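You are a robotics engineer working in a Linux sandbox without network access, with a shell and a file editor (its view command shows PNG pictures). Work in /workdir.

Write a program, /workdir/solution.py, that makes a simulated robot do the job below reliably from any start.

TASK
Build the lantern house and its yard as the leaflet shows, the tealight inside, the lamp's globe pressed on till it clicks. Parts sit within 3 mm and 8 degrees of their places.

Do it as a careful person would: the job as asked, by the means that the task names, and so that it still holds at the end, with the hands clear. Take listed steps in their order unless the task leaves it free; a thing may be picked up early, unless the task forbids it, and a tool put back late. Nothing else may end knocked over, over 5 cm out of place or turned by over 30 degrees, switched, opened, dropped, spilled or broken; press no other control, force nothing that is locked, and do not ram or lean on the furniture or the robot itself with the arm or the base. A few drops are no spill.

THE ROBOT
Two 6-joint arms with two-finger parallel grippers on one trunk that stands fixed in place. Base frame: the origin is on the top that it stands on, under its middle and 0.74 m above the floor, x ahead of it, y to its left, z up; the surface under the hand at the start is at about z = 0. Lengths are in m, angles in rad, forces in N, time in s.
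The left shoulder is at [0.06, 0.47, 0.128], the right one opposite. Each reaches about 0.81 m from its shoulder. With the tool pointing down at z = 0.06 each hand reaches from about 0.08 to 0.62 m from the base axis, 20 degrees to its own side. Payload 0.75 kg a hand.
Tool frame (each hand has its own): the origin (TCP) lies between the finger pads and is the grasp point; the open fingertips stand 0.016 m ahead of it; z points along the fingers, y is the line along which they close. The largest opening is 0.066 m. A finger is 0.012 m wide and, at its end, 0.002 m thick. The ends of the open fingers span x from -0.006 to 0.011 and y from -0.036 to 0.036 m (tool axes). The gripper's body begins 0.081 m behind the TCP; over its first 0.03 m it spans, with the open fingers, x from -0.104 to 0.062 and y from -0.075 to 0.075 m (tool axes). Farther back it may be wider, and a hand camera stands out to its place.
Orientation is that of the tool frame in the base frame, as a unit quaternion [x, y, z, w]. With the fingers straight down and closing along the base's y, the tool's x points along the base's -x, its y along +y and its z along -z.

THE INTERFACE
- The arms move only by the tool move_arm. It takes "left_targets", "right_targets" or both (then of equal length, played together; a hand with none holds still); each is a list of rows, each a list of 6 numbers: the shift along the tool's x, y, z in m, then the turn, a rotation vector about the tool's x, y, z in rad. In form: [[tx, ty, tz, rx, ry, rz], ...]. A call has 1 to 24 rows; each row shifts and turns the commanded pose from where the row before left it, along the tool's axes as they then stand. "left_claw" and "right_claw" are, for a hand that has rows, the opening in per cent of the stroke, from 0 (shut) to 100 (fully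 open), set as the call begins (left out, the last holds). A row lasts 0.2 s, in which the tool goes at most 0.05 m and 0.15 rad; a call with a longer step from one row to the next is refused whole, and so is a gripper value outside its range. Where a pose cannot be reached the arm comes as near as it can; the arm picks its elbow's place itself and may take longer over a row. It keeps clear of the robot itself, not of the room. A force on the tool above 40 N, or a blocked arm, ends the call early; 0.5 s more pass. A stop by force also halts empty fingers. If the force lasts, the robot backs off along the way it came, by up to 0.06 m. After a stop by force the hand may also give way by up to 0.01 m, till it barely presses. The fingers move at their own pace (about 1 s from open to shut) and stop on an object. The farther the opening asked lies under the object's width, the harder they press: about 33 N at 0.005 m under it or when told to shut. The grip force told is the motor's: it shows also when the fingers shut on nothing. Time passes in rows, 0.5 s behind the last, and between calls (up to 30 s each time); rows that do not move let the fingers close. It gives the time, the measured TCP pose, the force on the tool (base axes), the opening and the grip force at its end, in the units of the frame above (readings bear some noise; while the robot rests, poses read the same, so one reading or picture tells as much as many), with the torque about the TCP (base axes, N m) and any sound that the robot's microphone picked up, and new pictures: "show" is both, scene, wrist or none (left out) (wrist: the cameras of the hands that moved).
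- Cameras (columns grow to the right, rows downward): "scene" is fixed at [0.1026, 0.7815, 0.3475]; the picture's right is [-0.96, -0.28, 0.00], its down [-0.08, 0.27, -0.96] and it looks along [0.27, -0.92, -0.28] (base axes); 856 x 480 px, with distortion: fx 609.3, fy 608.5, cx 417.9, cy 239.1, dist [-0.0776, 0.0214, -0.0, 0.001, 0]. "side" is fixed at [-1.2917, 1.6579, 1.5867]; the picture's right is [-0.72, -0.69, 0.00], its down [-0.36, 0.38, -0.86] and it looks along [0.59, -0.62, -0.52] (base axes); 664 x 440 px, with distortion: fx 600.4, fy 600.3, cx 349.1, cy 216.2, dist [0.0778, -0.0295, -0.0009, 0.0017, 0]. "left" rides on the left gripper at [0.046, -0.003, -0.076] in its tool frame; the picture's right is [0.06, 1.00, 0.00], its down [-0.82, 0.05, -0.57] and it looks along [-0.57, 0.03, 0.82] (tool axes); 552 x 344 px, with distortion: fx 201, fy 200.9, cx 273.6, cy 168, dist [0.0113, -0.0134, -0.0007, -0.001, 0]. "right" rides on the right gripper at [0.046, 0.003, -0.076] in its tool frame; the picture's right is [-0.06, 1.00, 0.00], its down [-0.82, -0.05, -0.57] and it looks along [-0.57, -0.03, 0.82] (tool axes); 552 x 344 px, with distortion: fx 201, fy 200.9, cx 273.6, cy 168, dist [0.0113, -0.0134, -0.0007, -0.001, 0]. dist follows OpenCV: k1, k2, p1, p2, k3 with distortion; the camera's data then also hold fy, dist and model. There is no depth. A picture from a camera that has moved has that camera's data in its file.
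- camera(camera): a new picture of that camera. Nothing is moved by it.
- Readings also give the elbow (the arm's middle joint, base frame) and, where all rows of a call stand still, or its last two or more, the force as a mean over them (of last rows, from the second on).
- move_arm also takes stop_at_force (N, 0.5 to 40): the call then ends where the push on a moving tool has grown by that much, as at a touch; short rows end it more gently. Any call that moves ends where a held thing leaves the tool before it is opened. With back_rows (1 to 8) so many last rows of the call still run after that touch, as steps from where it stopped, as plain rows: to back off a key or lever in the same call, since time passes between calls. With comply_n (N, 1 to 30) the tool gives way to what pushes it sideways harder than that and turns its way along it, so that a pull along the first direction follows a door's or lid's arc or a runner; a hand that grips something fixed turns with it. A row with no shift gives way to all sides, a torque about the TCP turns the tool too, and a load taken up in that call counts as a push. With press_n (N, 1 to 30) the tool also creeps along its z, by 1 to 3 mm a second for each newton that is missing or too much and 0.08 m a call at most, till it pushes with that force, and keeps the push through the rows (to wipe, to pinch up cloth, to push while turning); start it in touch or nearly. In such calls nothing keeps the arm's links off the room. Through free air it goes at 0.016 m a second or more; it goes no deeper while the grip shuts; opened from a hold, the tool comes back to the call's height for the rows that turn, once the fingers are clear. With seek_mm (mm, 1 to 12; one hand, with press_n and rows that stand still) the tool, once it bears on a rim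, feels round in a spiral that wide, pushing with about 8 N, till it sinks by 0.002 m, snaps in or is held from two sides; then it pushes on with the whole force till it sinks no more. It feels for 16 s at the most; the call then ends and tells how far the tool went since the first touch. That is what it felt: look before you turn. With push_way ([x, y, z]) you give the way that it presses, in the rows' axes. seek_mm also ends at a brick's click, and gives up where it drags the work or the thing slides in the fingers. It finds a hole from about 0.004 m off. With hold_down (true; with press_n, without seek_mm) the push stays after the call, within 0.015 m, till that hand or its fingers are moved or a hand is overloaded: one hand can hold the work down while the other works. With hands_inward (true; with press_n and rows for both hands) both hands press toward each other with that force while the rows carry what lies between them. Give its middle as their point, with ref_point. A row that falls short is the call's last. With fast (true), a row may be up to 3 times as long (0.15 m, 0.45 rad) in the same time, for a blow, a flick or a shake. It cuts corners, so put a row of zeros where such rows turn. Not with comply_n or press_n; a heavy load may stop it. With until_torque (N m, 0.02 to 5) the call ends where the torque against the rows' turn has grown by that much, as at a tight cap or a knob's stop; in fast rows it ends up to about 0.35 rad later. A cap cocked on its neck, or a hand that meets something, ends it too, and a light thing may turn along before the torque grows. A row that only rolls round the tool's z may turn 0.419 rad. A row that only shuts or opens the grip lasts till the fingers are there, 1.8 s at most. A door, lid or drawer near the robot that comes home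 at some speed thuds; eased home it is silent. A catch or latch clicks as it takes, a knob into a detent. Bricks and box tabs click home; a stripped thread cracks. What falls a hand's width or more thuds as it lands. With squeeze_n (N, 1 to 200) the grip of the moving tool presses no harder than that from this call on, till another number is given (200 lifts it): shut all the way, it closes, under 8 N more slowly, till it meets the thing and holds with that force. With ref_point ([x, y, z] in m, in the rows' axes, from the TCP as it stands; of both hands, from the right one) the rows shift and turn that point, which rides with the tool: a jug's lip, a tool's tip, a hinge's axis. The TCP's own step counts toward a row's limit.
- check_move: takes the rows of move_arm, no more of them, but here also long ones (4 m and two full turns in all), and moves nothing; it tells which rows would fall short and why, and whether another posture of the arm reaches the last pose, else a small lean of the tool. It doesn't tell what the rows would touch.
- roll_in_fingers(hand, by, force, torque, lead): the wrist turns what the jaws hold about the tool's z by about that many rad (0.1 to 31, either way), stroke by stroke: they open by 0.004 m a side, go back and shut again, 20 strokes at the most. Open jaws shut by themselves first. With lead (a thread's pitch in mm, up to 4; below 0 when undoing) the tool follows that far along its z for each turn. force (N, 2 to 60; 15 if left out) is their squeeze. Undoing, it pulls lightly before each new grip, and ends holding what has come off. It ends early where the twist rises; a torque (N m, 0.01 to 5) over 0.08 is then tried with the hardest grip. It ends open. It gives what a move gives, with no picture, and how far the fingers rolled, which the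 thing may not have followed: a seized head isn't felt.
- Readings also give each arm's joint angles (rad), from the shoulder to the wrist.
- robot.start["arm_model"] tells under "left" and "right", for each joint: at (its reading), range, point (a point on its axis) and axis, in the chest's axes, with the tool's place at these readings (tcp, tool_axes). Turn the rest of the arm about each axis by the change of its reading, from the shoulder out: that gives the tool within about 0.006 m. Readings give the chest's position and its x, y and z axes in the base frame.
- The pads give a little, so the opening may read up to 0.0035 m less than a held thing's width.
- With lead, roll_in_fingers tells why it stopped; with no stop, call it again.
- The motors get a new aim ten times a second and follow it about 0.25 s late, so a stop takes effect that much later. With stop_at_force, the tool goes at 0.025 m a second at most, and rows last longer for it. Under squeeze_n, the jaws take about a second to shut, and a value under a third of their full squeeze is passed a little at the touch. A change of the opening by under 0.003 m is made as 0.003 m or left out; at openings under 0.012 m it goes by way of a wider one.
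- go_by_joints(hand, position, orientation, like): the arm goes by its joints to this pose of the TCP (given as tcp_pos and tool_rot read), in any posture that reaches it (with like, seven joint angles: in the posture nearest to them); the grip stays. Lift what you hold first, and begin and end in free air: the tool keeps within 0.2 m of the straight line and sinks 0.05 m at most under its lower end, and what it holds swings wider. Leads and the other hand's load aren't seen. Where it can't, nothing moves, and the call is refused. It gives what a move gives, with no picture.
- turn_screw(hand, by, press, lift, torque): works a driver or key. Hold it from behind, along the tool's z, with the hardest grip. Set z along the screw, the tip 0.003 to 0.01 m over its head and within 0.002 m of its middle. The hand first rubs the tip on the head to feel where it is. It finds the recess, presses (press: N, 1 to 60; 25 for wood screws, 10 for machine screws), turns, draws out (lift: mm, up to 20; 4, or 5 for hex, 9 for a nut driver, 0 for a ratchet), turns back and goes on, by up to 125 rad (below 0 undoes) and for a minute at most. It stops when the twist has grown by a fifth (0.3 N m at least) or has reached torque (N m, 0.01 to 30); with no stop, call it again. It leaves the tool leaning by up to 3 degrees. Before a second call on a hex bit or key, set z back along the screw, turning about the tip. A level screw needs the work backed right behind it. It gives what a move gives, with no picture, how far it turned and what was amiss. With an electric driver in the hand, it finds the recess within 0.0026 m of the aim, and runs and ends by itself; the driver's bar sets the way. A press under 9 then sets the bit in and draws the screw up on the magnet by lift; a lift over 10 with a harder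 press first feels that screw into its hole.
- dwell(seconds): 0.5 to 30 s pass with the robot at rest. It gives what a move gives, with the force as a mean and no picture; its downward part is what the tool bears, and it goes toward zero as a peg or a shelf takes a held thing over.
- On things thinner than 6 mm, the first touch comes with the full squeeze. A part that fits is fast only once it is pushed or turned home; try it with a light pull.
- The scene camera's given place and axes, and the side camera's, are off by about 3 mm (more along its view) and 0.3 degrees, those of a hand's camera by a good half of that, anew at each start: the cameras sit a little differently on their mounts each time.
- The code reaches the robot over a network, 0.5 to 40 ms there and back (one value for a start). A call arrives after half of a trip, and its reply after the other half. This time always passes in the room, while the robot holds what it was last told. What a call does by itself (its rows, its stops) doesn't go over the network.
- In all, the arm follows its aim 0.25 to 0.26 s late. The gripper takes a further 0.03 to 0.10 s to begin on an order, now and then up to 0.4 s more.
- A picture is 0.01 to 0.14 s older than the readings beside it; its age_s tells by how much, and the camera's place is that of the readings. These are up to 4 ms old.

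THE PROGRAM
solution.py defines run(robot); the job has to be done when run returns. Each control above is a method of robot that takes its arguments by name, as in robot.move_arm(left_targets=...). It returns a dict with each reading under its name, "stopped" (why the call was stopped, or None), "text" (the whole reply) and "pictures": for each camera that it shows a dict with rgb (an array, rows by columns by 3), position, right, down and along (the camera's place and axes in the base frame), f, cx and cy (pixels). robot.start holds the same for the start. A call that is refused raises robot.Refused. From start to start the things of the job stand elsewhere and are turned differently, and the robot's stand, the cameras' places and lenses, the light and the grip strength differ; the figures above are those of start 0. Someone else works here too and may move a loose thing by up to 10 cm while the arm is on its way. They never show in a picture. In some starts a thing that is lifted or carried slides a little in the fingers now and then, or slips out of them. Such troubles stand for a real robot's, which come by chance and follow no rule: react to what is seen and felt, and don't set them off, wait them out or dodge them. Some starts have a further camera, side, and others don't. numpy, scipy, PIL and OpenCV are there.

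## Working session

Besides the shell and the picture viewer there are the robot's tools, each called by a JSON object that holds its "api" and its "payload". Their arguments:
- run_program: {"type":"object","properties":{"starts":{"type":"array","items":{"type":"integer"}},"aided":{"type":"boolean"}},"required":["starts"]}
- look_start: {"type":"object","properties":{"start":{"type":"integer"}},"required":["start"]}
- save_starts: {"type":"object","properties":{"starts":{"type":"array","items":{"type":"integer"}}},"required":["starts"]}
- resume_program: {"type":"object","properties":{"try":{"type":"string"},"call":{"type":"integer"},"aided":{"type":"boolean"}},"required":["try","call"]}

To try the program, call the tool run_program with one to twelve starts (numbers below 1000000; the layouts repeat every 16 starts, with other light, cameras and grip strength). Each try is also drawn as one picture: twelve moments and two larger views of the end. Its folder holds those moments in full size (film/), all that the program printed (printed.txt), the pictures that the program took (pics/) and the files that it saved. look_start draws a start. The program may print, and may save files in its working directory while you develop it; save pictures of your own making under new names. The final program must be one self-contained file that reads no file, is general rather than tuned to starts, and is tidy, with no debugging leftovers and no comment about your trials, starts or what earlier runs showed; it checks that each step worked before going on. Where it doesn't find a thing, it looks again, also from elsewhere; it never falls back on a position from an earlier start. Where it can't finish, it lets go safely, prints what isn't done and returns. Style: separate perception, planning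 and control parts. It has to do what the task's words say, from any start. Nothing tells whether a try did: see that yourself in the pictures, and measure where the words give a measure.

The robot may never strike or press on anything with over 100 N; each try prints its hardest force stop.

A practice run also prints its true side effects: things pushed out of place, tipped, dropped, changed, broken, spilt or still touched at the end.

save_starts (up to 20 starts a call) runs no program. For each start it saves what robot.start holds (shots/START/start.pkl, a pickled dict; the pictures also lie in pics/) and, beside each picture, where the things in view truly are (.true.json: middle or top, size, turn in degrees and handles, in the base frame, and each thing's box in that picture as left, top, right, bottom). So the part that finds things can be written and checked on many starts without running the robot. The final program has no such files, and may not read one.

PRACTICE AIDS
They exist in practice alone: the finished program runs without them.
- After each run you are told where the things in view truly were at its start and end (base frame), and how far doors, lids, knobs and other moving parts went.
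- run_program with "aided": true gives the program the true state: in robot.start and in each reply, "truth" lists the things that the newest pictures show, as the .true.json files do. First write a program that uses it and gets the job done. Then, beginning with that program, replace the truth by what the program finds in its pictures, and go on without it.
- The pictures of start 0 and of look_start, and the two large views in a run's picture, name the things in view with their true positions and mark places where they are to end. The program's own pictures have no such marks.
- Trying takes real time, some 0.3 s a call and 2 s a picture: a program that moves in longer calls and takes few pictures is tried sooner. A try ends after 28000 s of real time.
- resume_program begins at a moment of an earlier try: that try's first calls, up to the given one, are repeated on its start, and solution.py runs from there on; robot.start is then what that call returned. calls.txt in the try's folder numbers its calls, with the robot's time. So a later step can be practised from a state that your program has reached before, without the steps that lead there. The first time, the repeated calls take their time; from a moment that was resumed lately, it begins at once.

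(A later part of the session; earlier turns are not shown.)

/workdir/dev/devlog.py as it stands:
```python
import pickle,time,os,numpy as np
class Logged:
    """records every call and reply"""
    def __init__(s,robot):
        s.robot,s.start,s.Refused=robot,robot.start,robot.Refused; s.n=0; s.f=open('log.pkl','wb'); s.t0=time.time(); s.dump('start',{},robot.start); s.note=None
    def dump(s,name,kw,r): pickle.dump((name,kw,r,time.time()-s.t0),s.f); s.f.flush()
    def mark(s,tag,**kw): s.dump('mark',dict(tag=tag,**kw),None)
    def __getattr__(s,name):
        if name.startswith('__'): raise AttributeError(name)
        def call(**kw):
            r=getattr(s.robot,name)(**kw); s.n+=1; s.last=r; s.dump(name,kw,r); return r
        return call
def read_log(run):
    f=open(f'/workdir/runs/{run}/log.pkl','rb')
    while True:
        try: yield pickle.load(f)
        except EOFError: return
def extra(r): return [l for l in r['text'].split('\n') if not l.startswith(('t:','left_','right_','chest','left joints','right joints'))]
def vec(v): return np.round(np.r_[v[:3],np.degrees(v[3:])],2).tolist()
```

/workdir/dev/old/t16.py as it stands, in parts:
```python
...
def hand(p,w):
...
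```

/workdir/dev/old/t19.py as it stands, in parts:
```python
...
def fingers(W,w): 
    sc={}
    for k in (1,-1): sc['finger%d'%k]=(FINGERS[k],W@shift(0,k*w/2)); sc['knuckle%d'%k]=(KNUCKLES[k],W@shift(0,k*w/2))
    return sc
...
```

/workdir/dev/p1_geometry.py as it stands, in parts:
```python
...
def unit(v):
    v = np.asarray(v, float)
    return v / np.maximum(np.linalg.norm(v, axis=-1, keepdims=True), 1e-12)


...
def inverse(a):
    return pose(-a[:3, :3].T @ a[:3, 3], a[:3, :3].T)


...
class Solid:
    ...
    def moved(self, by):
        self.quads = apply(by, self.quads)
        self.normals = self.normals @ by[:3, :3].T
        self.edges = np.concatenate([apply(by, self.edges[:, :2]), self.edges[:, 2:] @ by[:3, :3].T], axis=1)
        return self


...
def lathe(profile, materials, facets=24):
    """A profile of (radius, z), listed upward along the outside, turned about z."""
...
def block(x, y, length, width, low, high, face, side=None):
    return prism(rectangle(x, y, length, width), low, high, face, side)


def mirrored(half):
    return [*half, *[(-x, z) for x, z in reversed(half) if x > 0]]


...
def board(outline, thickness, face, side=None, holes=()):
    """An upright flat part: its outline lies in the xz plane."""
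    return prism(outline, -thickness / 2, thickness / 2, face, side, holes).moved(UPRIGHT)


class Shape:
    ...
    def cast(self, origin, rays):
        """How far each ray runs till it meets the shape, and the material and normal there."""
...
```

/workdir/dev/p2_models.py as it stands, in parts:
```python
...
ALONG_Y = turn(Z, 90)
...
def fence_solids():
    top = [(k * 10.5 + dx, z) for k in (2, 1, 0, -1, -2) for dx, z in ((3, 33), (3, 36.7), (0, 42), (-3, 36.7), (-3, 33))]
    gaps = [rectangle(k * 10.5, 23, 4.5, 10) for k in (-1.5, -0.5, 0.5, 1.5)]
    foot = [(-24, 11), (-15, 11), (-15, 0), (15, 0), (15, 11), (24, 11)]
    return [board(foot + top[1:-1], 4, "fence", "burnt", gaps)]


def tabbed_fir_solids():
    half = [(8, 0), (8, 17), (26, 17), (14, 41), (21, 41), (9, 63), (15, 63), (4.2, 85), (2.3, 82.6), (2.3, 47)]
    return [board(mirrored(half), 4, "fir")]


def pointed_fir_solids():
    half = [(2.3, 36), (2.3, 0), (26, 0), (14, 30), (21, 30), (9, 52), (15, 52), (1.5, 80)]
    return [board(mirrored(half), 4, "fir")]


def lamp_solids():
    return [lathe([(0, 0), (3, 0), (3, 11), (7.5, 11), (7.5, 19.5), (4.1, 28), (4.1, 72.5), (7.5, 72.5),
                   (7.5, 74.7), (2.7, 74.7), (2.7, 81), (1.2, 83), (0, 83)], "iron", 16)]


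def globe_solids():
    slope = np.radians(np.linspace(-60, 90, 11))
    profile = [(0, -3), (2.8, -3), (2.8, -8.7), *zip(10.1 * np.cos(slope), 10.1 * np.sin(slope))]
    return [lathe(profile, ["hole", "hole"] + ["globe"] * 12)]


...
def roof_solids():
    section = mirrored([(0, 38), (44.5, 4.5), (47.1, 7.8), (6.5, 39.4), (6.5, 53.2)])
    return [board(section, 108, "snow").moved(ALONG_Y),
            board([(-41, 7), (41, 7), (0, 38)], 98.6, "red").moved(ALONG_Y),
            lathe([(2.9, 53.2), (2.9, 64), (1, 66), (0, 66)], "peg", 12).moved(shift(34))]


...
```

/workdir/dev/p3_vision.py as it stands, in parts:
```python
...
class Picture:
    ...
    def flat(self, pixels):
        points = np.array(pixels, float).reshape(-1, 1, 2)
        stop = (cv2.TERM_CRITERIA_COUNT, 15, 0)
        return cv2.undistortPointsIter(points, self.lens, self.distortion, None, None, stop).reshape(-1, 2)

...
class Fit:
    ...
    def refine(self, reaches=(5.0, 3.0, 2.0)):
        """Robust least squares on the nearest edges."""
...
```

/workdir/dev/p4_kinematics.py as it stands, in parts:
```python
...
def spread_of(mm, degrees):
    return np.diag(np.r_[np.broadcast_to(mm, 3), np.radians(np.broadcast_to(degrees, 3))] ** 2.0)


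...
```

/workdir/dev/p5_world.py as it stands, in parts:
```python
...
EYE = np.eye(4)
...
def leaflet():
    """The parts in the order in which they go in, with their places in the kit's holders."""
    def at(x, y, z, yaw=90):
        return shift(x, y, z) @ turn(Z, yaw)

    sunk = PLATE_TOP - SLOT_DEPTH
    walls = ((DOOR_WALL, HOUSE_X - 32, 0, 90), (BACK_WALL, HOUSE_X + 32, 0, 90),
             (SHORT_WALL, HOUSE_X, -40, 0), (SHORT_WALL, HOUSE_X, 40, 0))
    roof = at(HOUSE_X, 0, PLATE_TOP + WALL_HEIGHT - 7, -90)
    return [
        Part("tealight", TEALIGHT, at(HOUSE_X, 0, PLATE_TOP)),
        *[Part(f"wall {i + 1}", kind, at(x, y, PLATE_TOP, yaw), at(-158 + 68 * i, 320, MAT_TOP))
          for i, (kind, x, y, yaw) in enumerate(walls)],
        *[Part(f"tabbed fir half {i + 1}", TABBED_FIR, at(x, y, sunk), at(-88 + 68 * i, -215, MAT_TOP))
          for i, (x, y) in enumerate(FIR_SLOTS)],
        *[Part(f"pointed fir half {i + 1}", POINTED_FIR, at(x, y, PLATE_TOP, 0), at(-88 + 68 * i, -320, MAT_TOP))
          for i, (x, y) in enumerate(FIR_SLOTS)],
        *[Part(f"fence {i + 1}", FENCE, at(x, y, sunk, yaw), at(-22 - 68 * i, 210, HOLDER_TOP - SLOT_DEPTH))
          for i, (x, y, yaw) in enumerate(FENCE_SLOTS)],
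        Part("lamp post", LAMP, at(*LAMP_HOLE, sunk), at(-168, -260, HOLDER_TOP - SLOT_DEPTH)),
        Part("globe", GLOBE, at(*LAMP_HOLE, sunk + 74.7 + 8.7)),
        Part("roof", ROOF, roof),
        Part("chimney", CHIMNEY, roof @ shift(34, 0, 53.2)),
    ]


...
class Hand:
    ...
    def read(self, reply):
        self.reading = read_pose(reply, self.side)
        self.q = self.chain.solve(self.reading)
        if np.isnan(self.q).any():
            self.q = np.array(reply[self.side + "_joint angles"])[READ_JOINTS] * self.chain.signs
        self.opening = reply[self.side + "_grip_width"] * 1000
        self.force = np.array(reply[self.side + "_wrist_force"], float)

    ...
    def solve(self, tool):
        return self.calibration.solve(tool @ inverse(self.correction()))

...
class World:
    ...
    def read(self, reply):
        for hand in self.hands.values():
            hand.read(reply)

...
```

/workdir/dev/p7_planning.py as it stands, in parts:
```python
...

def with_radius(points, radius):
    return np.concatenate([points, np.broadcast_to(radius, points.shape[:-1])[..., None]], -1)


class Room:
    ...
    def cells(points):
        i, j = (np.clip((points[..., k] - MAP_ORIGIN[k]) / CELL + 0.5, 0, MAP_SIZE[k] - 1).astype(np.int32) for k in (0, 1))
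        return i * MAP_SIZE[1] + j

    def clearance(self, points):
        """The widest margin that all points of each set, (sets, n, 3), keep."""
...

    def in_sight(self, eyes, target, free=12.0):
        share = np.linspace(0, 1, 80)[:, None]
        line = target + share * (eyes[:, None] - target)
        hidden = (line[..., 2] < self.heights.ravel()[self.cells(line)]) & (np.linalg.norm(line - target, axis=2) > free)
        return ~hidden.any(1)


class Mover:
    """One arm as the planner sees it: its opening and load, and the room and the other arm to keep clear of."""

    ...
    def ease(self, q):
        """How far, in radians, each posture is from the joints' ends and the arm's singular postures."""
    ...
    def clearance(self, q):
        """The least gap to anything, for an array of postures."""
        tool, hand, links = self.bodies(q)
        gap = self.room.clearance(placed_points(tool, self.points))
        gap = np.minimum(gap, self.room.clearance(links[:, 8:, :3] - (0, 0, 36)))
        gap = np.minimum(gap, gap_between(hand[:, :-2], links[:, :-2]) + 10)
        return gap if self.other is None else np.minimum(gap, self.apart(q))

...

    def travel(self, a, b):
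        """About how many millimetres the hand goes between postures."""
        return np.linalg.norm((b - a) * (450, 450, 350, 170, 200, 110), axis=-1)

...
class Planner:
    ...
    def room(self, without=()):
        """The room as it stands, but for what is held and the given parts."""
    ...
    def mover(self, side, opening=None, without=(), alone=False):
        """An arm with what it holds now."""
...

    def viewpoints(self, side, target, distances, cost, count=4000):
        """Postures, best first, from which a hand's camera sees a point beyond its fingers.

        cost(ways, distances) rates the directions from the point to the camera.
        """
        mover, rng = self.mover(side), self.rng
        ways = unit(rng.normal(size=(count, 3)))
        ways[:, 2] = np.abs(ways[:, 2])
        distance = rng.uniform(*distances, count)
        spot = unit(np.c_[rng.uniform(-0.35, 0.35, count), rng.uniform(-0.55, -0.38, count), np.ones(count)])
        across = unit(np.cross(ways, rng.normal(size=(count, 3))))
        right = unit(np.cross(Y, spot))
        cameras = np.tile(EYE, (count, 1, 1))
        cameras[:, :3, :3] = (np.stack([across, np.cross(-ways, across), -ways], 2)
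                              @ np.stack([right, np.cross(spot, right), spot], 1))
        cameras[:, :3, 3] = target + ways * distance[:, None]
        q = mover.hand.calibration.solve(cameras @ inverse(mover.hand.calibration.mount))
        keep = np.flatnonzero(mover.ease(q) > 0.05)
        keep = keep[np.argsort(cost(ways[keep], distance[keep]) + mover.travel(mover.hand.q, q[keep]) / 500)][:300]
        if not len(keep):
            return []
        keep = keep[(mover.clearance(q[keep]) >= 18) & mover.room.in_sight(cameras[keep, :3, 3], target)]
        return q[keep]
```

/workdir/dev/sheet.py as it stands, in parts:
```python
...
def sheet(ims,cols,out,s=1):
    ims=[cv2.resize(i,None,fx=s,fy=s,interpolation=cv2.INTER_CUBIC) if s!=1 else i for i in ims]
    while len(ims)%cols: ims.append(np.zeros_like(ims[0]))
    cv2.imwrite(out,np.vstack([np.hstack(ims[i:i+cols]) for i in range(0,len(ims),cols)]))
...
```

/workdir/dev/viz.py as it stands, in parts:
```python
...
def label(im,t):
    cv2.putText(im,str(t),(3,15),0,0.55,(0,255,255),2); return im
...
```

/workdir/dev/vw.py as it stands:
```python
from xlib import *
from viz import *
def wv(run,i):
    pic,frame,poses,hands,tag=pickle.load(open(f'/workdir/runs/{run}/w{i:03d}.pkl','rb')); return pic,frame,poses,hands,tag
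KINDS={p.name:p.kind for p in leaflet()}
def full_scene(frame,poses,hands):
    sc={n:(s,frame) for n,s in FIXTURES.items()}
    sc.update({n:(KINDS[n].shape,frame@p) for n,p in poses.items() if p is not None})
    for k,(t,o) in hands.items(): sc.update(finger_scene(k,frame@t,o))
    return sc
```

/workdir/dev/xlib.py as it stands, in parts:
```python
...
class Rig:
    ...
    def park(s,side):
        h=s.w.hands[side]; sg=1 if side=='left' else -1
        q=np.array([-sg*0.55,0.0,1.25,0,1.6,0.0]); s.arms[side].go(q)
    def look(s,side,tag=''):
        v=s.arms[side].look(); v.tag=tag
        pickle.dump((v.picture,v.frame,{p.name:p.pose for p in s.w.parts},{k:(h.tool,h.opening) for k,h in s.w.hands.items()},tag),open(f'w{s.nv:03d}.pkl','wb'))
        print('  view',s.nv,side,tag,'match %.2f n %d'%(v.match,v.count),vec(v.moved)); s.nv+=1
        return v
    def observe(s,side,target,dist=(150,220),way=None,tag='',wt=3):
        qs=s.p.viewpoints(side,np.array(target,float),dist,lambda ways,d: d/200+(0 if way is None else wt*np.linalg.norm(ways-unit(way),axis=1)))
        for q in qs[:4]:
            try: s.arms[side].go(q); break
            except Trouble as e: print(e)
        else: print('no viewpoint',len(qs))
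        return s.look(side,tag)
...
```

```bash
cd /workdir/dev; cp -r /workdir/dev /workdir/dev_old1; python - <<'E'
import re
s=open('p2_models.py').read()
s=s.replace('''    foot = [(-24, 11), (-15, 11), (-15, 0), (15, 0), (15, 11), (24, 11)]
''','''    foot = [(-24, 11), (-15, 11), (-15, 2.3), (-13.7, 0), (13.7, 0), (15, 2.3), (15, 11), (24, 11)]
''')
s=s.replace('''    half = [(8, 0), (8, 17), (26, 17), (14, 41), (21, 41), (9, 63), (15, 63), (4.2, 85), (2.3, 82.6), (2.3, 47)]
    return [board(mirrored(half), 4, "fir")]
''','''    half = [(8, 11), (8, 17), (26, 17), (14, 41), (21, 41), (9, 63), (15, 63), (4.2, 85), (2.3, 82.6), (2.3, 47)]
    return [board(mirrored(half), 4, "fir"), board(mirrored([(6.7, 0), (8, 2.3), (8, 11)]), 4, "fence")]
''')
s=s.replace('''    half = [(2.3, 36), (2.3, 0), (26, 0), (14, 30), (21, 30), (9, 52), (15, 52), (1.5, 80)]
''','''    half = [(2.3, 36), (2.3, 2.4), (3.8, 0), (8, 0), (8, 6), (26, 6), (14, 30), (21, 30), (9, 52), (15, 52), (1.5, 80)]
''')
s=s.replace('''lathe([(0, 0), (3, 0), (3, 11), (7.5, 11),''','''lathe([(0, 0), (1.7, 0), (3, 2), (3, 11), (7.5, 11),''')
s=s.replace('''    slope = np.radians(np.linspace(-60, 90, 11))
    profile = [(0, -3), (2.8, -3), (2.8, -8.7), *zip(10.1 * np.cos(slope), 10.1 * np.sin(slope))]
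''','''    slope = np.radians(np.linspace(-54, 90, 11))
    profile = [(0, -1), (2.9, -1), (2.9, -8.1), *zip(10 * np.cos(slope), 10 * np.sin(slope))]
''')
s=s.replace('''            board([(-41, 7), (41, 7), (0, 38)], 98.6, "red").moved(ALONG_Y),
''','''            board([(-41, 7), (41, 7), (0, 38)], 98.6, "red").moved(ALONG_Y),
            block(0, 0, 73, 46.5, 0, 7, "fence"), block(0, 0, 63.5, 57, 0, 7, "fence"),
''')
open('p2_models.py','w').write(s)
s=open('p5_world.py').read()
s=s.replace("sunk + 74.7 + 8.7","sunk + 74.7 + 8.1")
open('p5_world.py','w').write(s)

s=open('p7_planning.py').read()
i=s.index('    def viewpoints(')
s=s[:i]+'''    def viewpoints(self, mover, targets, cost, nearest=110.0, count=12000):
        """Postures, best first, from which a hand's camera sees some points beyond its fingers.

        cost(ways, distances) rates the directions from the points to the camera.
        """
        rng, calibration, targets = self.rng, mover.hand.calibration, np.reshape(targets, (-1, 3))
        ways = unit(rng.normal(size=(count, 3)))
        ways[:, 2] = np.abs(ways[:, 2])
        distance = nearest + 300 * rng.random(count) ** 2
        spot = unit(np.c_[rng.uniform(-0.4, 0.4, count), rng.uniform(-0.52, -0.33, count), np.ones(count)])
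        across = unit(np.cross(ways, rng.normal(size=(count, 3))))
        right = unit(np.cross(Y, spot))
        cameras = np.tile(EYE, (count, 1, 1))
        cameras[:, :3, :3] = (np.stack([across, np.cross(-ways, across), -ways], 2)
                              @ np.stack([right, np.cross(spot, right), spot], 1))
        cameras[:, :3, 3] = targets.mean(0) + ways * distance[:, None]
        q = calibration.solve(cameras @ inverse(calibration.mount))
        index = np.flatnonzero(mover.ease(q) > 0.05)
        index = index[np.argsort(cost(ways[index], distance[index]) + mover.travel(mover.hand.q, q[index]) / 800)]
        for chunk in chunks(index, 150):
            for target in targets:
                chunk = chunk[mover.in_sight(cameras[chunk, :3, 3], target)]
            if len(chunk):
                yield from q[chunk[mover.clearance(q[chunk]) >= 18]]
'''
s=s.replace('''    def in_sight(self, eyes, target, free=12.0):
        share = np.linspace(0, 1, 80)[:, None]
        line = target + share * (eyes[:, None] - target)
        hidden = (line[..., 2] < self.heights.ravel()[self.cells(line)]) & (np.linalg.norm(line - target, axis=2) > free)
        return ~hidden.any(1)

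''','')
s=s.replace('''    def travel(self, a, b):''','''    def in_sight(self, eyes, target, free=12.0):
        """From which of these places a point is hidden neither by the room nor by the other arm."""
        line = target + np.linspace(0, 1, 80)[:, None] ** 1.5 * (eyes[:, None] - target)
        hidden = line[..., 2] < self.room.heights.ravel()[self.room.cells(line)]
        if self.other is not None:
            hidden |= (np.linalg.norm(line[:, :, None] - self.other[:, :3], axis=3) < 0.8 * self.other[:, 3]).any(2)
        return ~(hidden & (np.linalg.norm(line - target, axis=2) > free)).any(1)

    def travel(self, a, b):''')
s=s.replace('''def with_radius(''','''def chunks(items, size):
    return [items[first:first + size] for first in range(0, len(items), size)]


def with_radius(''')
open('p7_planning.py','w').write(s)
s=open('xlib.py').read()
s=s.replace('''        qs=s.p.viewpoints(side,np.array(target,float),dist,lambda ways,d: d/200+(0 if way is None else wt*np.linalg.norm(ways-unit(way),axis=1)))
''','''        import itertools
        qs=list(itertools.islice(s.p.viewpoints(s.p.mover(side),np.array(target,float),lambda ways,d: d/100+(0 if way is None else wt*np.linalg.norm(ways-unit(way),axis=1)),dist[0]),4))
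''').replace("        print('  view',s.nv","        s.nv+=1; return v\n        print('  view',s.nv")
open('xlib.py','w').write(s)
E
cat > ../solution.py <<'E'
import sys; sys.path.insert(0,'/workdir/dev')
from xlib import *
def run(robot):
    r=Rig(robot); w=r.w
    r.p.ground[70:230,100:450]=np.maximum(r.p.ground[70:230,100:450],95)
    r.p.ground[70:230,100:450]
    import p7_planning
    old=Mover.in_sight; Mover.in_sight=lambda s,e,t: np.ones(len(e),bool)
    r.park('right')
    r.observe('left',(-60,250,30),way=(-1,0,1.5)); r.observe('left',(-20,80,30),way=(-1,1,1))
    r.observe('left',(-230,60,10),(270,),way=(0,0,1)); r.observe('left',(-240,-30,10),(240,),way=(0,0.7,1))
    r.park('left')
    r.observe('right',(-60,-250,30),way=(-1,0,1.5)); r.observe('right',(-20,-40,30),way=(-1,-1,1))
    r.observe('right',(-260,-110,10),(270,),way=(0,0,1)); r.observe('right',(-200,-330,10),(270,),way=(0,0,1))
    r.observe('right',(-200,-330,10),(200,),way=(0.7,0.3,1))
E
cd /workdir/dev; python -c "import xlib"
```

```text
(no output)
```

{"api": "run_program", "payload": {"starts": [16,17,19,24,27,30]}}

```text
start 16: the program ran to its end; ended at 57 s after 20 calls; force stops 0; side effects: none; picture: runs/011_start16/film.png
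truly, at the start (base frame, m): battery tealight middle [0.277, -0.23, 0.027], turned -68.0 degrees; door wall middle [0.264, 0.286, 0.041], turned -90.0 degrees; two window wall middle [0.332, 0.286, 0.041], turned -90.0 degrees; short wall middle [0.4, 0.286, 0.041], turned -90.0 degrees; short wall middle [0.468, 0.286, 0.041], turned -90.0 degrees; picket fence middle [0.264, 0.176, 0.031], turned -90.0 degrees; picket fence middle [0.332, 0.176, 0.031], turned -90.0 degrees; picket fence middle [0.4, 0.176, 0.031], turned -90.0 degrees; tabbed fir half middle [0.334, -0.249, 0.052], turned -90.0 degrees; pointed fir half middle [0.334, -0.354, 0.049], turned -90.0 degrees; tabbed fir half middle [0.402, -0.249, 0.052], turned -90.0 degrees; pointed fir half middle [0.402, -0.354, 0.049], turned -90.0 degrees; tabbed fir half middle [0.47, -0.249, 0.052], turned -90.0 degrees; pointed fir half middle [0.47, -0.354, 0.049], turned -90.0 degrees; lamp post middle [0.254, -0.294, 0.052], turned -90.0 degrees; snowy roof middle [0.129, -0.15, 0.033], turned 173.0 degrees
truly, at the end (base frame, m): battery tealight middle [0.277, -0.23, 0.027], turned -68.0 degrees; door wall middle [0.264, 0.286, 0.041], turned -90.0 degrees; two window wall middle [0.332, 0.286, 0.041], turned -90.0 degrees; short wall middle [0.4, 0.286, 0.041], turned -90.0 degrees; short wall middle [0.468, 0.286, 0.041], turned -90.0 degrees; picket fence middle [0.264, 0.176, 0.031], turned -90.0 degrees; picket fence middle [0.332, 0.176, 0.031], turned -90.0 degrees; picket fence middle [0.4, 0.176, 0.031], turned -90.0 degrees; tabbed fir half middle [0.334, -0.249, 0.052], turned -90.0 degrees; pointed fir half middle [0.334, -0.354, 0.049], turned -90.0 degrees; tabbed fir half middle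 [0.402, -0.249, 0.052], turned -90.0 degrees; pointed fir half middle [0.402, -0.354, 0.049], turned -90.0 degrees; tabbed fir half middle [0.47, -0.249, 0.052], turned -90.0 degrees; pointed fir half middle [0.47, -0.354, 0.049], turned -90.0 degrees; lamp post middle [0.254, -0.294, 0.052], turned -90.0 degrees; snowy roof middle [0.129, -0.15, 0.033], turned 173.0 degrees

start 17: the program ran to its end; ended at 62 s after 20 calls; force stops 0; side effects: none; picture: runs/011_start17/film.png
truly, at the start (base frame, m): battery tealight middle [0.225, -0.2, 0.027], turned -103.0 degrees; door wall middle [0.264, 0.286, 0.041], turned -90.0 degrees; two window wall middle [0.332, 0.286, 0.041], turned -90.0 degrees; short wall middle [0.4, 0.286, 0.041], turned -90.0 degrees; short wall middle [0.468, 0.286, 0.041], turned -90.0 degrees; picket fence middle [0.264, 0.176, 0.031], turned -90.0 degrees; picket fence middle [0.332, 0.176, 0.031], turned -90.0 degrees; picket fence middle [0.4, 0.176, 0.031], turned -90.0 degrees; tabbed fir half middle [0.334, -0.249, 0.052], turned -90.0 degrees; pointed fir half middle [0.334, -0.354, 0.049], turned -90.0 degrees; tabbed fir half middle [0.402, -0.249, 0.052], turned -90.0 degrees; pointed fir half middle [0.402, -0.354, 0.049], turned -90.0 degrees; tabbed fir half middle [0.47, -0.249, 0.052], turned -90.0 degrees; pointed fir half middle [0.47, -0.354, 0.049], turned -90.0 degrees; lamp post middle [0.254, -0.294, 0.052], turned -90.0 degrees; snowy roof middle [0.175, 0.017, 0.039], turned 160.0 degrees
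truly, at the end (base frame, m): battery tealight middle [0.225, -0.2, 0.027], turned -103.0 degrees; door wall middle [0.264, 0.286, 0.041], turned -90.0 degrees; two window wall middle [0.332, 0.286, 0.041], turned -90.0 degrees; short wall middle [0.4, 0.286, 0.041], turned -90.0 degrees; short wall middle [0.468, 0.286, 0.041], turned -90.0 degrees; picket fence middle [0.264, 0.176, 0.031], turned -90.0 degrees; picket fence middle [0.332, 0.176, 0.031], turned -90.0 degrees; picket fence middle [0.4, 0.176, 0.031], turned -90.0 degrees; tabbed fir half middle [0.334, -0.249, 0.052], turned -90.0 degrees; pointed fir half middle [0.334, -0.354, 0.049], turned -90.0 degrees; tabbed fir half middle [0.402, -0.249, 0.052], turned -90.0 degrees; pointed fir half middle [0.402, -0.354, 0.049], turned -90.0 degrees; tabbed fir half middle [0.47, -0.249, 0.052], turned -90.0 degrees; pointed fir half middle [0.47, -0.354, 0.049], turned -90.0 degrees; lamp post middle [0.254, -0.294, 0.052], turned -90.0 degrees; snowy roof middle [0.175, 0.017, 0.039], turned 160.0 degrees

start 19: the program ran to its end; ended at 61 s after 21 calls; force stops 0; side effects: none; picture: runs/011_start19/film.png
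truly, at the start (base frame, m): battery tealight middle [0.031, -0.14, 0.018], turned 52.0 degrees; door wall middle [0.214, 0.336, 0.041], turned -90.0 degrees; two window wall middle [0.282, 0.336, 0.041], turned -90.0 degrees; short wall middle [0.35, 0.336, 0.041], turned -90.0 degrees; short wall middle [0.418, 0.336, 0.041], turned -90.0 degrees; picket fence middle [0.214, 0.226, 0.031], turned -90.0 degrees; picket fence middle [0.282, 0.226, 0.031], turned -90.0 degrees; picket fence middle [0.35, 0.226, 0.031], turned -90.0 degrees; tabbed fir half middle [0.285, -0.199, 0.052], turned -90.0 degrees; pointed fir half middle [0.284, -0.304, 0.049], turned -90.0 degrees; tabbed fir half middle [0.353, -0.199, 0.052], turned -90.0 degrees; pointed fir half middle [0.352, -0.304, 0.049], turned -90.0 degrees; tabbed fir half middle [0.421, -0.199, 0.052], turned -90.0 degrees; pointed fir half middle [0.42, -0.304, 0.049], turned -90.0 degrees; lamp post middle [0.204, -0.244, 0.052], turned -90.0 degrees; snowy roof middle [0.183, 0.095, 0.042], turned 16.0 degrees
truly, at the end (base frame, m): battery tealight middle [0.031, -0.14, 0.018], turned 52.0 degrees; door wall middle [0.214, 0.336, 0.041], turned -90.0 degrees; two window wall middle [0.282, 0.336, 0.041], turned -90.0 degrees; short wall middle [0.35, 0.336, 0.041], turned -90.0 degrees; short wall middle [0.418, 0.336, 0.041], turned -90.0 degrees; picket fence middle [0.214, 0.226, 0.031], turned -90.0 degrees; picket fence middle [0.282, 0.226, 0.031], turned -90.0 degrees; picket fence middle [0.35, 0.226, 0.031], turned -90.0 degrees; tabbed fir half middle [0.285, -0.199, 0.052], turned -90.0 degrees; pointed fir half middle [0.284, -0.304, 0.049], turned -90.0 degrees; tabbed fir half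 middle [0.353, -0.199, 0.052], turned -90.0 degrees; pointed fir half middle [0.352, -0.304, 0.049], turned -90.0 degrees; tabbed fir half middle [0.421, -0.199, 0.052], turned -90.0 degrees; pointed fir half middle [0.42, -0.304, 0.049], turned -90.0 degrees; lamp post middle [0.204, -0.244, 0.052], turned -90.0 degrees; snowy roof middle [0.183, 0.095, 0.042], turned 16.0 degrees

start 24: the program ran to its end; ended at 58 s after 20 calls; force stops 0; side effects: none; picture: runs/011_start24/film.png
truly, at the start (base frame, m): battery tealight middle [0.225, -0.197, 0.027], turned 50.0 degrees; door wall middle [0.264, 0.286, 0.041], turned -90.0 degrees; two window wall middle [0.332, 0.286, 0.041], turned -90.0 degrees; short wall middle [0.4, 0.286, 0.041], turned -90.0 degrees; short wall middle [0.468, 0.286, 0.041], turned -90.0 degrees; picket fence middle [0.264, 0.176, 0.031], turned -90.0 degrees; picket fence middle [0.332, 0.176, 0.031], turned -90.0 degrees; picket fence middle [0.4, 0.176, 0.031], turned -90.0 degrees; tabbed fir half middle [0.335, -0.249, 0.052], turned -90.0 degrees; pointed fir half middle [0.334, -0.354, 0.049], turned -90.0 degrees; tabbed fir half middle [0.403, -0.249, 0.052], turned -90.0 degrees; pointed fir half middle [0.402, -0.354, 0.049], turned -90.0 degrees; tabbed fir half middle [0.471, -0.249, 0.052], turned -90.0 degrees; pointed fir half middle [0.47, -0.354, 0.049], turned -90.0 degrees; lamp post middle [0.254, -0.294, 0.052], turned -90.0 degrees; snowy roof middle [0.25, 0.042, 0.042], turned 47.0 degrees
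truly, at the end (base frame, m): battery tealight middle [0.225, -0.197, 0.027], turned 50.0 degrees; door wall middle [0.264, 0.286, 0.041], turned -90.0 degrees; two window wall middle [0.332, 0.286, 0.041], turned -90.0 degrees; short wall middle [0.4, 0.286, 0.041], turned -90.0 degrees; short wall middle [0.468, 0.286, 0.041], turned -90.0 degrees; picket fence middle [0.264, 0.176, 0.031], turned -90.0 degrees; picket fence middle [0.332, 0.176, 0.031], turned -90.0 degrees; picket fence middle [0.4, 0.176, 0.031], turned -90.0 degrees; tabbed fir half middle [0.335, -0.249, 0.052], turned -90.0 degrees; pointed fir half middle [0.334, -0.354, 0.049], turned -90.0 degrees; tabbed fir half middle [0.403, -0.249, 0.052], turned -90.0 degrees; pointed fir half middle [0.402, -0.354, 0.049], turned -90.0 degrees; tabbed fir half middle [0.471, -0.249, 0.052], turned -90.0 degrees; pointed fir half middle [0.47, -0.354, 0.049], turned -90.0 degrees; lamp post middle [0.254, -0.294, 0.052], turned -90.0 degrees; snowy roof middle [0.25, 0.042, 0.042], turned 47.0 degrees

start 27: the program ran to its end; ended at 62 s after 21 calls; force stops 0; side effects: none; picture: runs/011_start27/film.png
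truly, at the start (base frame, m): battery tealight middle [0.139, -0.189, 0.024], turned -63.0 degrees; door wall middle [0.214, 0.336, 0.041], turned -90.0 degrees; two window wall middle [0.282, 0.336, 0.041], turned -90.0 degrees; short wall middle [0.35, 0.336, 0.041], turned -90.0 degrees; short wall middle [0.418, 0.336, 0.041], turned -90.0 degrees; picket fence middle [0.214, 0.226, 0.031], turned -90.0 degrees; picket fence middle [0.282, 0.226, 0.031], turned -90.0 degrees; picket fence middle [0.35, 0.226, 0.031], turned -90.0 degrees; tabbed fir half middle [0.284, -0.199, 0.052], turned -90.0 degrees; pointed fir half middle [0.284, -0.304, 0.049], turned -90.0 degrees; tabbed fir half middle [0.352, -0.199, 0.052], turned -90.0 degrees; pointed fir half middle [0.352, -0.304, 0.049], turned -90.0 degrees; tabbed fir half middle [0.42, -0.199, 0.052], turned -90.0 degrees; pointed fir half middle [0.42, -0.304, 0.049], turned -90.0 degrees; lamp post middle [0.204, -0.244, 0.052], turned -90.0 degrees; snowy roof middle [0.197, 0.022, 0.042], turned 93.0 degrees
truly, at the end (base frame, m): battery tealight middle [0.139, -0.189, 0.024], turned -63.0 degrees; door wall middle [0.214, 0.336, 0.041], turned -90.0 degrees; two window wall middle [0.282, 0.336, 0.041], turned -90.0 degrees; short wall middle [0.35, 0.336, 0.041], turned -90.0 degrees; short wall middle [0.418, 0.336, 0.041], turned -90.0 degrees; picket fence middle [0.214, 0.226, 0.031], turned -90.0 degrees; picket fence middle [0.282, 0.226, 0.031], turned -90.0 degrees; picket fence middle [0.35, 0.226, 0.031], turned -90.0 degrees; tabbed fir half middle [0.284, -0.199, 0.052], turned -90.0 degrees; pointed fir half middle [0.284, -0.304, 0.049], turned -90.0 degrees; tabbed fir half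 middle [0.352, -0.199, 0.052], turned -90.0 degrees; pointed fir half middle [0.352, -0.304, 0.049], turned -90.0 degrees; tabbed fir half middle [0.42, -0.199, 0.052], turned -90.0 degrees; pointed fir half middle [0.42, -0.304, 0.049], turned -90.0 degrees; lamp post middle [0.204, -0.244, 0.052], turned -90.0 degrees; snowy roof middle [0.197, 0.022, 0.042], turned 93.0 degrees

start 30: the program ran to its end; ended at 56 s after 20 calls; force stops 0; side effects: none; picture: runs/011_start30/film.png
truly, at the start (base frame, m): battery tealight middle [0.189, -0.287, 0.023], turned 85.0 degrees; door wall middle [0.264, 0.236, 0.041], turned -90.0 degrees; two window wall middle [0.332, 0.236, 0.041], turned -90.0 degrees; short wall middle [0.4, 0.236, 0.041], turned -90.0 degrees; short wall middle [0.468, 0.236, 0.041], turned -90.0 degrees; picket fence middle [0.264, 0.126, 0.031], turned -90.0 degrees; picket fence middle [0.332, 0.126, 0.031], turned -90.0 degrees; picket fence middle [0.4, 0.126, 0.031], turned -90.0 degrees; tabbed fir half middle [0.334, -0.299, 0.052], turned -90.0 degrees; pointed fir half middle [0.334, -0.404, 0.049], turned -90.0 degrees; tabbed fir half middle [0.402, -0.299, 0.052], turned -90.0 degrees; pointed fir half middle [0.402, -0.404, 0.049], turned -90.0 degrees; tabbed fir half middle [0.47, -0.299, 0.052], turned -90.0 degrees; pointed fir half middle [0.47, -0.404, 0.049], turned -90.0 degrees; lamp post middle [0.254, -0.344, 0.052], turned -90.0 degrees; snowy roof middle [0.167, 0.002, 0.038], turned 58.0 degrees
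truly, at the end (base frame, m): battery tealight middle [0.189, -0.287, 0.023], turned 85.0 degrees; door wall middle [0.264, 0.236, 0.041], turned -90.0 degrees; two window wall middle [0.332, 0.236, 0.041], turned -90.0 degrees; short wall middle [0.4, 0.236, 0.041], turned -90.0 degrees; short wall middle [0.468, 0.236, 0.041], turned -90.0 degrees; picket fence middle [0.264, 0.126, 0.031], turned -90.0 degrees; picket fence middle [0.332, 0.126, 0.031], turned -90.0 degrees; picket fence middle [0.4, 0.126, 0.031], turned -90.0 degrees; tabbed fir half middle [0.334, -0.299, 0.052], turned -90.0 degrees; pointed fir half middle [0.334, -0.404, 0.049], turned -90.0 degrees; tabbed fir half middle [0.402, -0.299, 0.052], turned -90.0 degrees; pointed fir half middle [0.402, -0.404, 0.049], turned -90.0 degrees; tabbed fir half middle [0.47, -0.299, 0.052], turned -90.0 degrees; pointed fir half middle [0.47, -0.404, 0.049], turned -90.0 degrees; lamp post middle [0.254, -0.344, 0.052], turned -90.0 degrees; snowy roof middle [0.167, 0.002, 0.038], turned 58.0 degrees
```

```bash
cd /workdir/dev; cat > t5.py <<'E'
from vw import *
import sys
ims=[]
for run in sys.argv[1].split(','):
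    for i in eval(sys.argv[2]):
        pic=wv(run,i)[0]; ims.append(label(pic.rgb[...,::-1].astype(np.uint8).copy(),f'{run} {i}'))
sheet(ims,int(sys.argv[3]),'../v/a.png')
E
python t5.py 011_start16,011_start19,011_start24,011_start30 "(2,6,7)" 3; cat ../runs/011*/printed.txt
```

```text
(no output)
```

View /workdir/v/a.png

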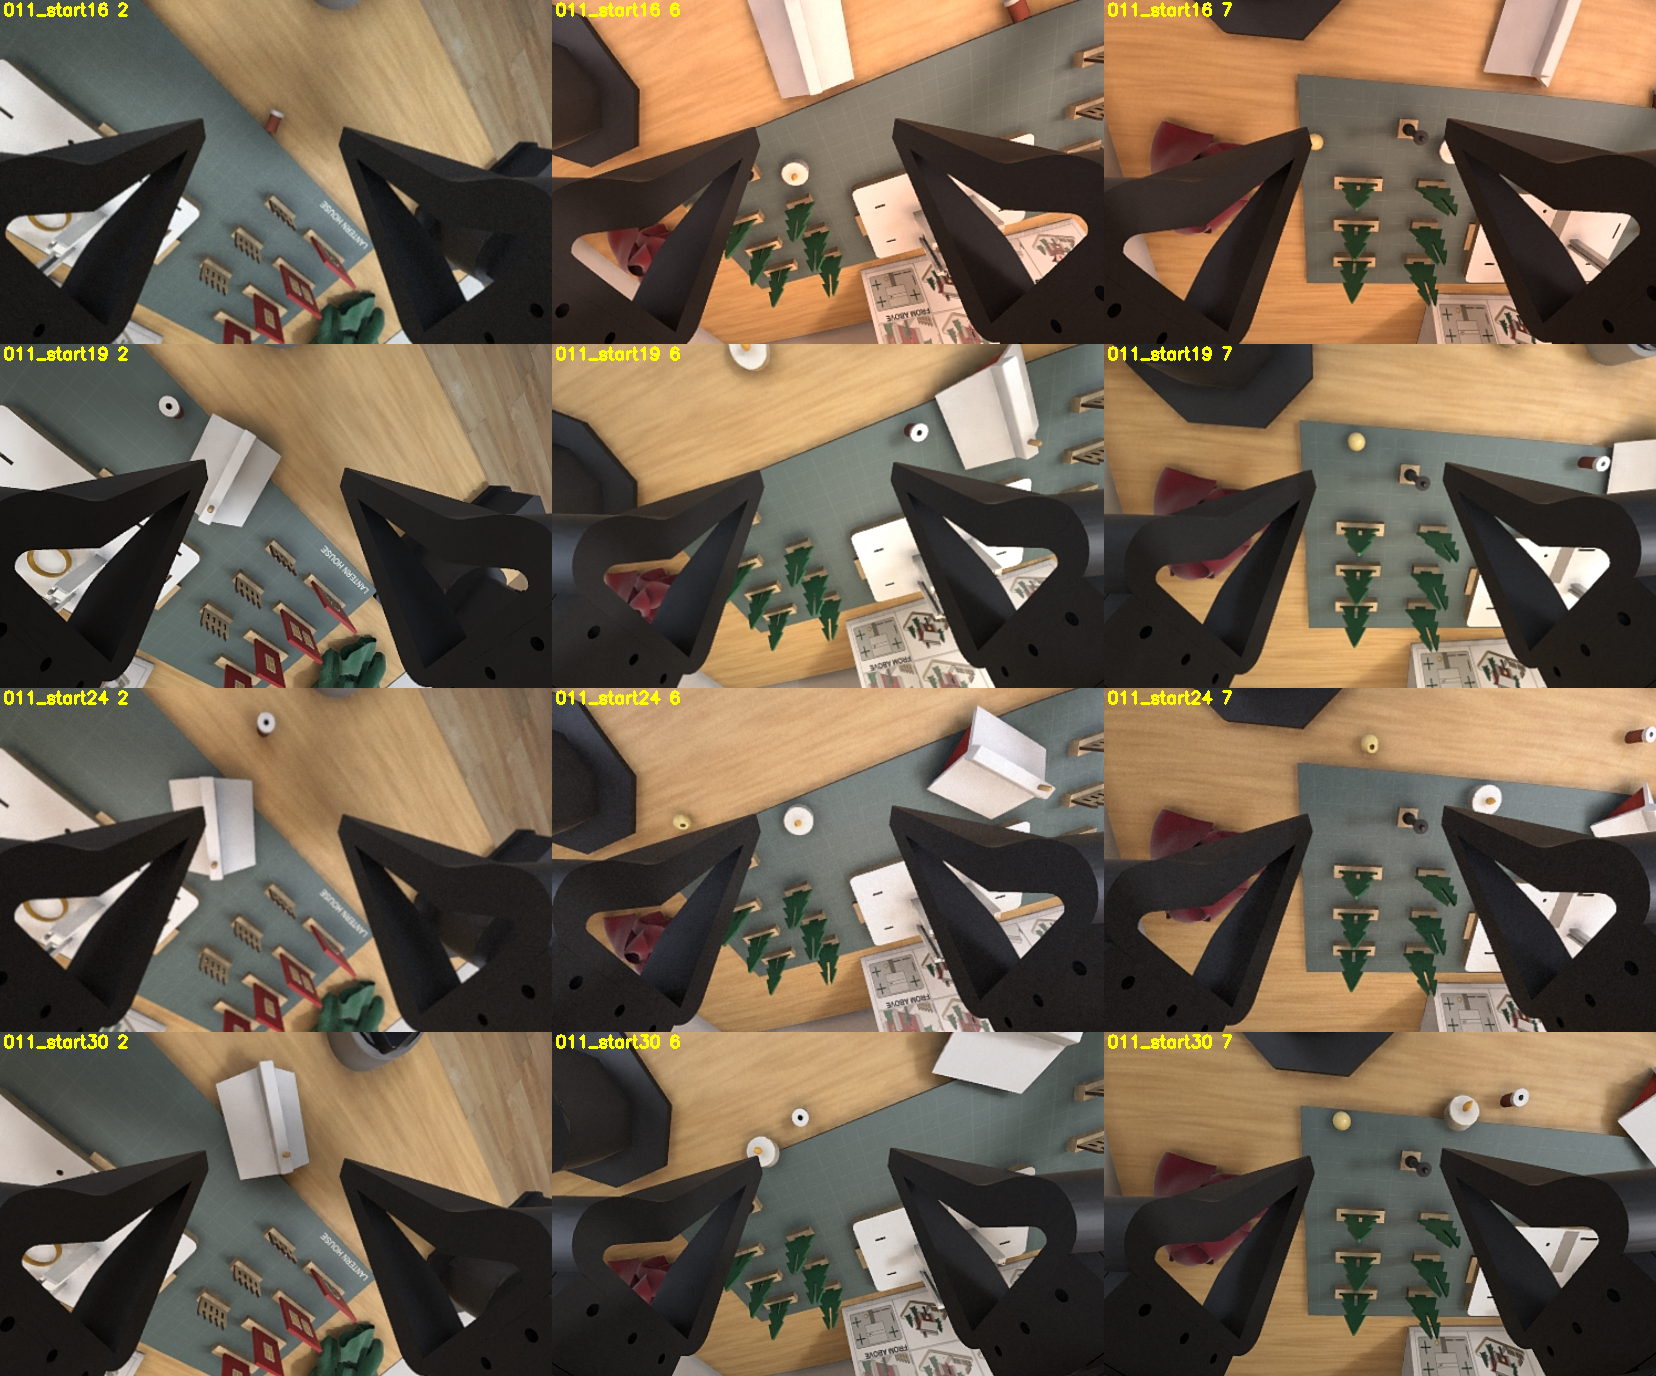

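```bash
cd /workdir/dev; cat > t6.py <<'E'
from vw import *
import glob,collections
NAMES=list(COLOURS)
def feat(rgb):
    l=np.log(rgb+6.0); return np.stack([l.mean(-1),l[...,0]-l[...,1],l[...,2]-l[...,1]],-1)
acc=collections.defaultdict(list)
for run in sorted(glob.glob('../runs/011*'))+sorted(glob.glob('../runs/010*')):
    run=run.split('/')[-1]
    for i in range(len(glob.glob(f'../runs/{run}/w0*.pkl'))):
        pic,fr,poses,hands,tag=wv(run,i); sc=full_scene(fr,poses,hands)
        g=np.mgrid[1:344:3,1:552:3][::-1].transpose(1,2,0)
        t=time.time(); d,m,o,n=cast(sc,pic.flat(g)); m=m.reshape(g.shape[:2]).astype(np.uint8)
        pure=cv2.erode(m,np.ones((3,3)))==cv2.dilate(m,np.ones((3,3)))
        f=feat(pic.rgb[1::3,1::3]); ref=feat(PALETTE)[m]
        use=pure&np.isin(m,[MATERIAL[k] for k in('mat',)])
        if use.sum()<200: continue
        gain=np.median((f-ref)[use],0); acc['gain'].append(gain[None])
        for k in np.unique(m[pure]):
            if (pure&(m==k)).sum()>8: x=(f-gain)[pure&(m==k)]; acc[NAMES[k]].append(x[np.random.randint(len(x),size=50)])
for k,v in acc.items():
    v=np.concatenate(v); p=np.percentile(v,[10,50,90],axis=0); l=p[1]; g=l[0]-(l[1]+l[2])/3
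    print('%-8s'%k,len(v),p[1],'lo',p[0]-p[1],'hi',p[2]-p[1],'rgb',(np.exp([g+l[1],g,g+l[2]])-6).round(),COLOURS.get(k))
print(time.time()-t)
E
python t6.py
```

```text
gain     104 [ 0.02  0.08 -0.04] lo [-0.14 -0.05 -0.06] hi [0.14 0.06 0.03] rgb [-5. -5. -5.] None
unknown  5000 [ 4.99  0.01 -0.03] lo [-0.45 -0.04 -0.34] hi [0.3  0.17 0.05] rgb [144. 142. 138.] (130, 115, 105)
table    5200 [ 4.93  0.16 -0.3 ] lo [-0.97 -0.16 -0.08] hi [0.19 0.05 0.3 ] rgb [164. 140. 102.] (195, 145, 95)
mat      5200 [ 4.62 -0.12 -0.02] lo [-0.21 -0.03 -0.03] hi [0.14 0.03 0.03] rgb [ 88. 100.  98.] (88, 100, 98)
snow     4800 [ 5.35 -0.01 -0.01] lo [-0.16 -0.04 -0.04] hi [0.13 0.04 0.04] rgb [204. 206. 204.] (235, 218, 210)
post     2700 [ 5.04 -0.   -0.02] lo [-0.24 -0.02 -0.06] hi [0.21 0.04 0.03] rgb [150. 150. 147.] (195, 182, 176)
wood     3050 [ 4.92  0.11 -0.22] lo [-0.22 -0.05 -0.04] hi [0.22 0.04 0.06] rgb [153. 136. 108.] (185, 145, 105)
rim      1650 [ 4.28  0.08 -0.22] lo [-0.25 -0.04 -0.08] hi [0.28 0.05 0.06] rgb [76. 70. 55.] (110, 88, 60)
hole     300 [ 3.93  0.13 -0.23] lo [-0.49 -0.03 -0.1 ] hi [0.36 0.04 0.05] rgb [54. 47. 36.] (45, 32, 22)
red      1400 [ 3.94  0.93 -0.01] lo [-0.25 -0.74 -0.23] hi [0.69 0.15 0.07] rgb [90. 32. 31.] (125, 32, 34)
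fence    1250 [ 4.64  0.1  -0.21] lo [-0.15 -0.03 -0.13] hi [0.5  0.08 0.03] rgb [112. 101.  81.] (125, 98, 70)
burnt    800 [ 3.79  0.21 -0.13] lo [-0.25 -0.05 -0.08] hi [0.35 0.06 0.06] rgb [47. 37. 32.] (62, 42, 30)
frame    600 [ 4.59  0.16 -0.41] lo [-0.21 -0.07 -0.27] hi [0.19 0.07 0.25] rgb [120. 101.  65.] (165, 150, 145)
hand     5200 [ 3.65  0.02 -0.02] lo [-0.44 -0.07 -0.09] hi [0.42 0.07 0.09] rgb [33. 33. 32.] (34, 31, 30)
arm      5200 [ 3.57  0.02 -0.02] lo [-0.33 -0.07 -0.1 ] hi [1.27 0.08 0.09] rgb [30. 30. 29.] (34, 31, 30)
shade    1550 [ 4.27  0.08 -0.2 ] lo [-0.14 -0.04 -0.07] hi [0.86 0.05 0.04] rgb [74. 68. 55.] (135, 103, 74)
path     2150 [ 4.91  0.05 -0.07] lo [-0.17 -0.03 -0.04] hi [0.12 0.04 0.04] rgb [137. 131. 121.] (170, 150, 140)
fir      2650 [ 3.84 -0.55 -0.32] lo [-0.2  -0.11 -0.05] hi [0.54 0.23 0.08] rgb [30. 56. 39.] (30, 58, 36)
iron     850 [ 3.81 -0.01  0.03] lo [-0.25 -0.05 -0.08] hi [0.38 0.05 0.06] rgb [38. 39. 40.] (36, 34, 36)
globe    150 [ 5.07  0.09 -0.38] lo [-0.34 -0.03 -0.06] hi [0.19 0.02 0.04] rgb [186. 169. 113.] (205, 175, 110)
edge     50 [ 3.7   0.26 -0.27] lo [-0.1  -0.04 -0.04] hi [0.07 0.05 0.04] rgb [46. 34. 25.] (50, 36, 28)
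brick    50 [ 4.18  0.6  -0.25] lo [-0.04 -0.09 -0.02] hi [0.08 0.05 0.06] rgb [100.  52.  39.] (115, 50, 38)
door     50 [ 3.58 -0.42 -0.45] lo [-0.11 -0.08 -0.1 ] hi [0.11 0.31 0.04] rgb [25. 42. 25.] (40, 65, 42)
0.28288769721984863
```

```bash
cd /workdir/dev; cat > t7.py <<'E'
from vw import *
import glob,p1_geometry
NEW={"unknown": (130, 120, 110), "table": (167, 143, 102), "mat": (88, 100, 98), "snow": (204, 206, 204),
    "post": (160, 160, 157), "wood": (156, 139, 110), "rim": (80, 73, 57), "hole": (45, 39, 30),
    "path": (137, 131, 121), "brass": (160, 130, 58), "red": (98, 33, 33), "fir": (30, 56, 39),
    "fence": (112, 101, 81), "burnt": (47, 37, 32), "iron": (36, 37, 38), "globe": (186, 169, 113),
    "brick": (100, 52, 39), "frame": (145, 143, 138), "door": (28, 50, 30), "hand": (31, 31, 30),
    "arm": (31, 31, 30), "groove": (68, 68, 66), "peg": (125, 100, 65), "flame": (175, 125, 45), "edge": (46, 34, 25), "shade": (90, 82, 65), "pane": (160, 118, 55)}
old=PALETTE.copy()
vs=[(r.split('/')[-1],i) for r in sorted(glob.glob('../runs/011*'))[:4]+sorted(glob.glob('../runs/009*')) for i in range(min(9,len(glob.glob(r+'/w0*.pkl'))))]
for tag,pal in (('old',old),('new',np.array(list(NEW.values()),float))):
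    PALETTE[:]=pal; out=[]
    for run,i in vs:
        pic,fr,poses,hands,_=wv(run,i); sc=full_scene(fr,poses,hands)
        f=Fit([(pic,sc,EYE)],list(FIXTURES),spread_of(2,0.5)).refine((3,2)); out.append((f.match,f.count,np.linalg.norm(f.motion[:3,3])))
    print(tag,np.mean(out,0),np.min(out,0))
E
python t7.py
```

```text
old [  0.81 489.42   0.11] [  0.56 121.     0.01]
new [  0.87 454.75   0.14] [  0.68 121.     0.01]
```

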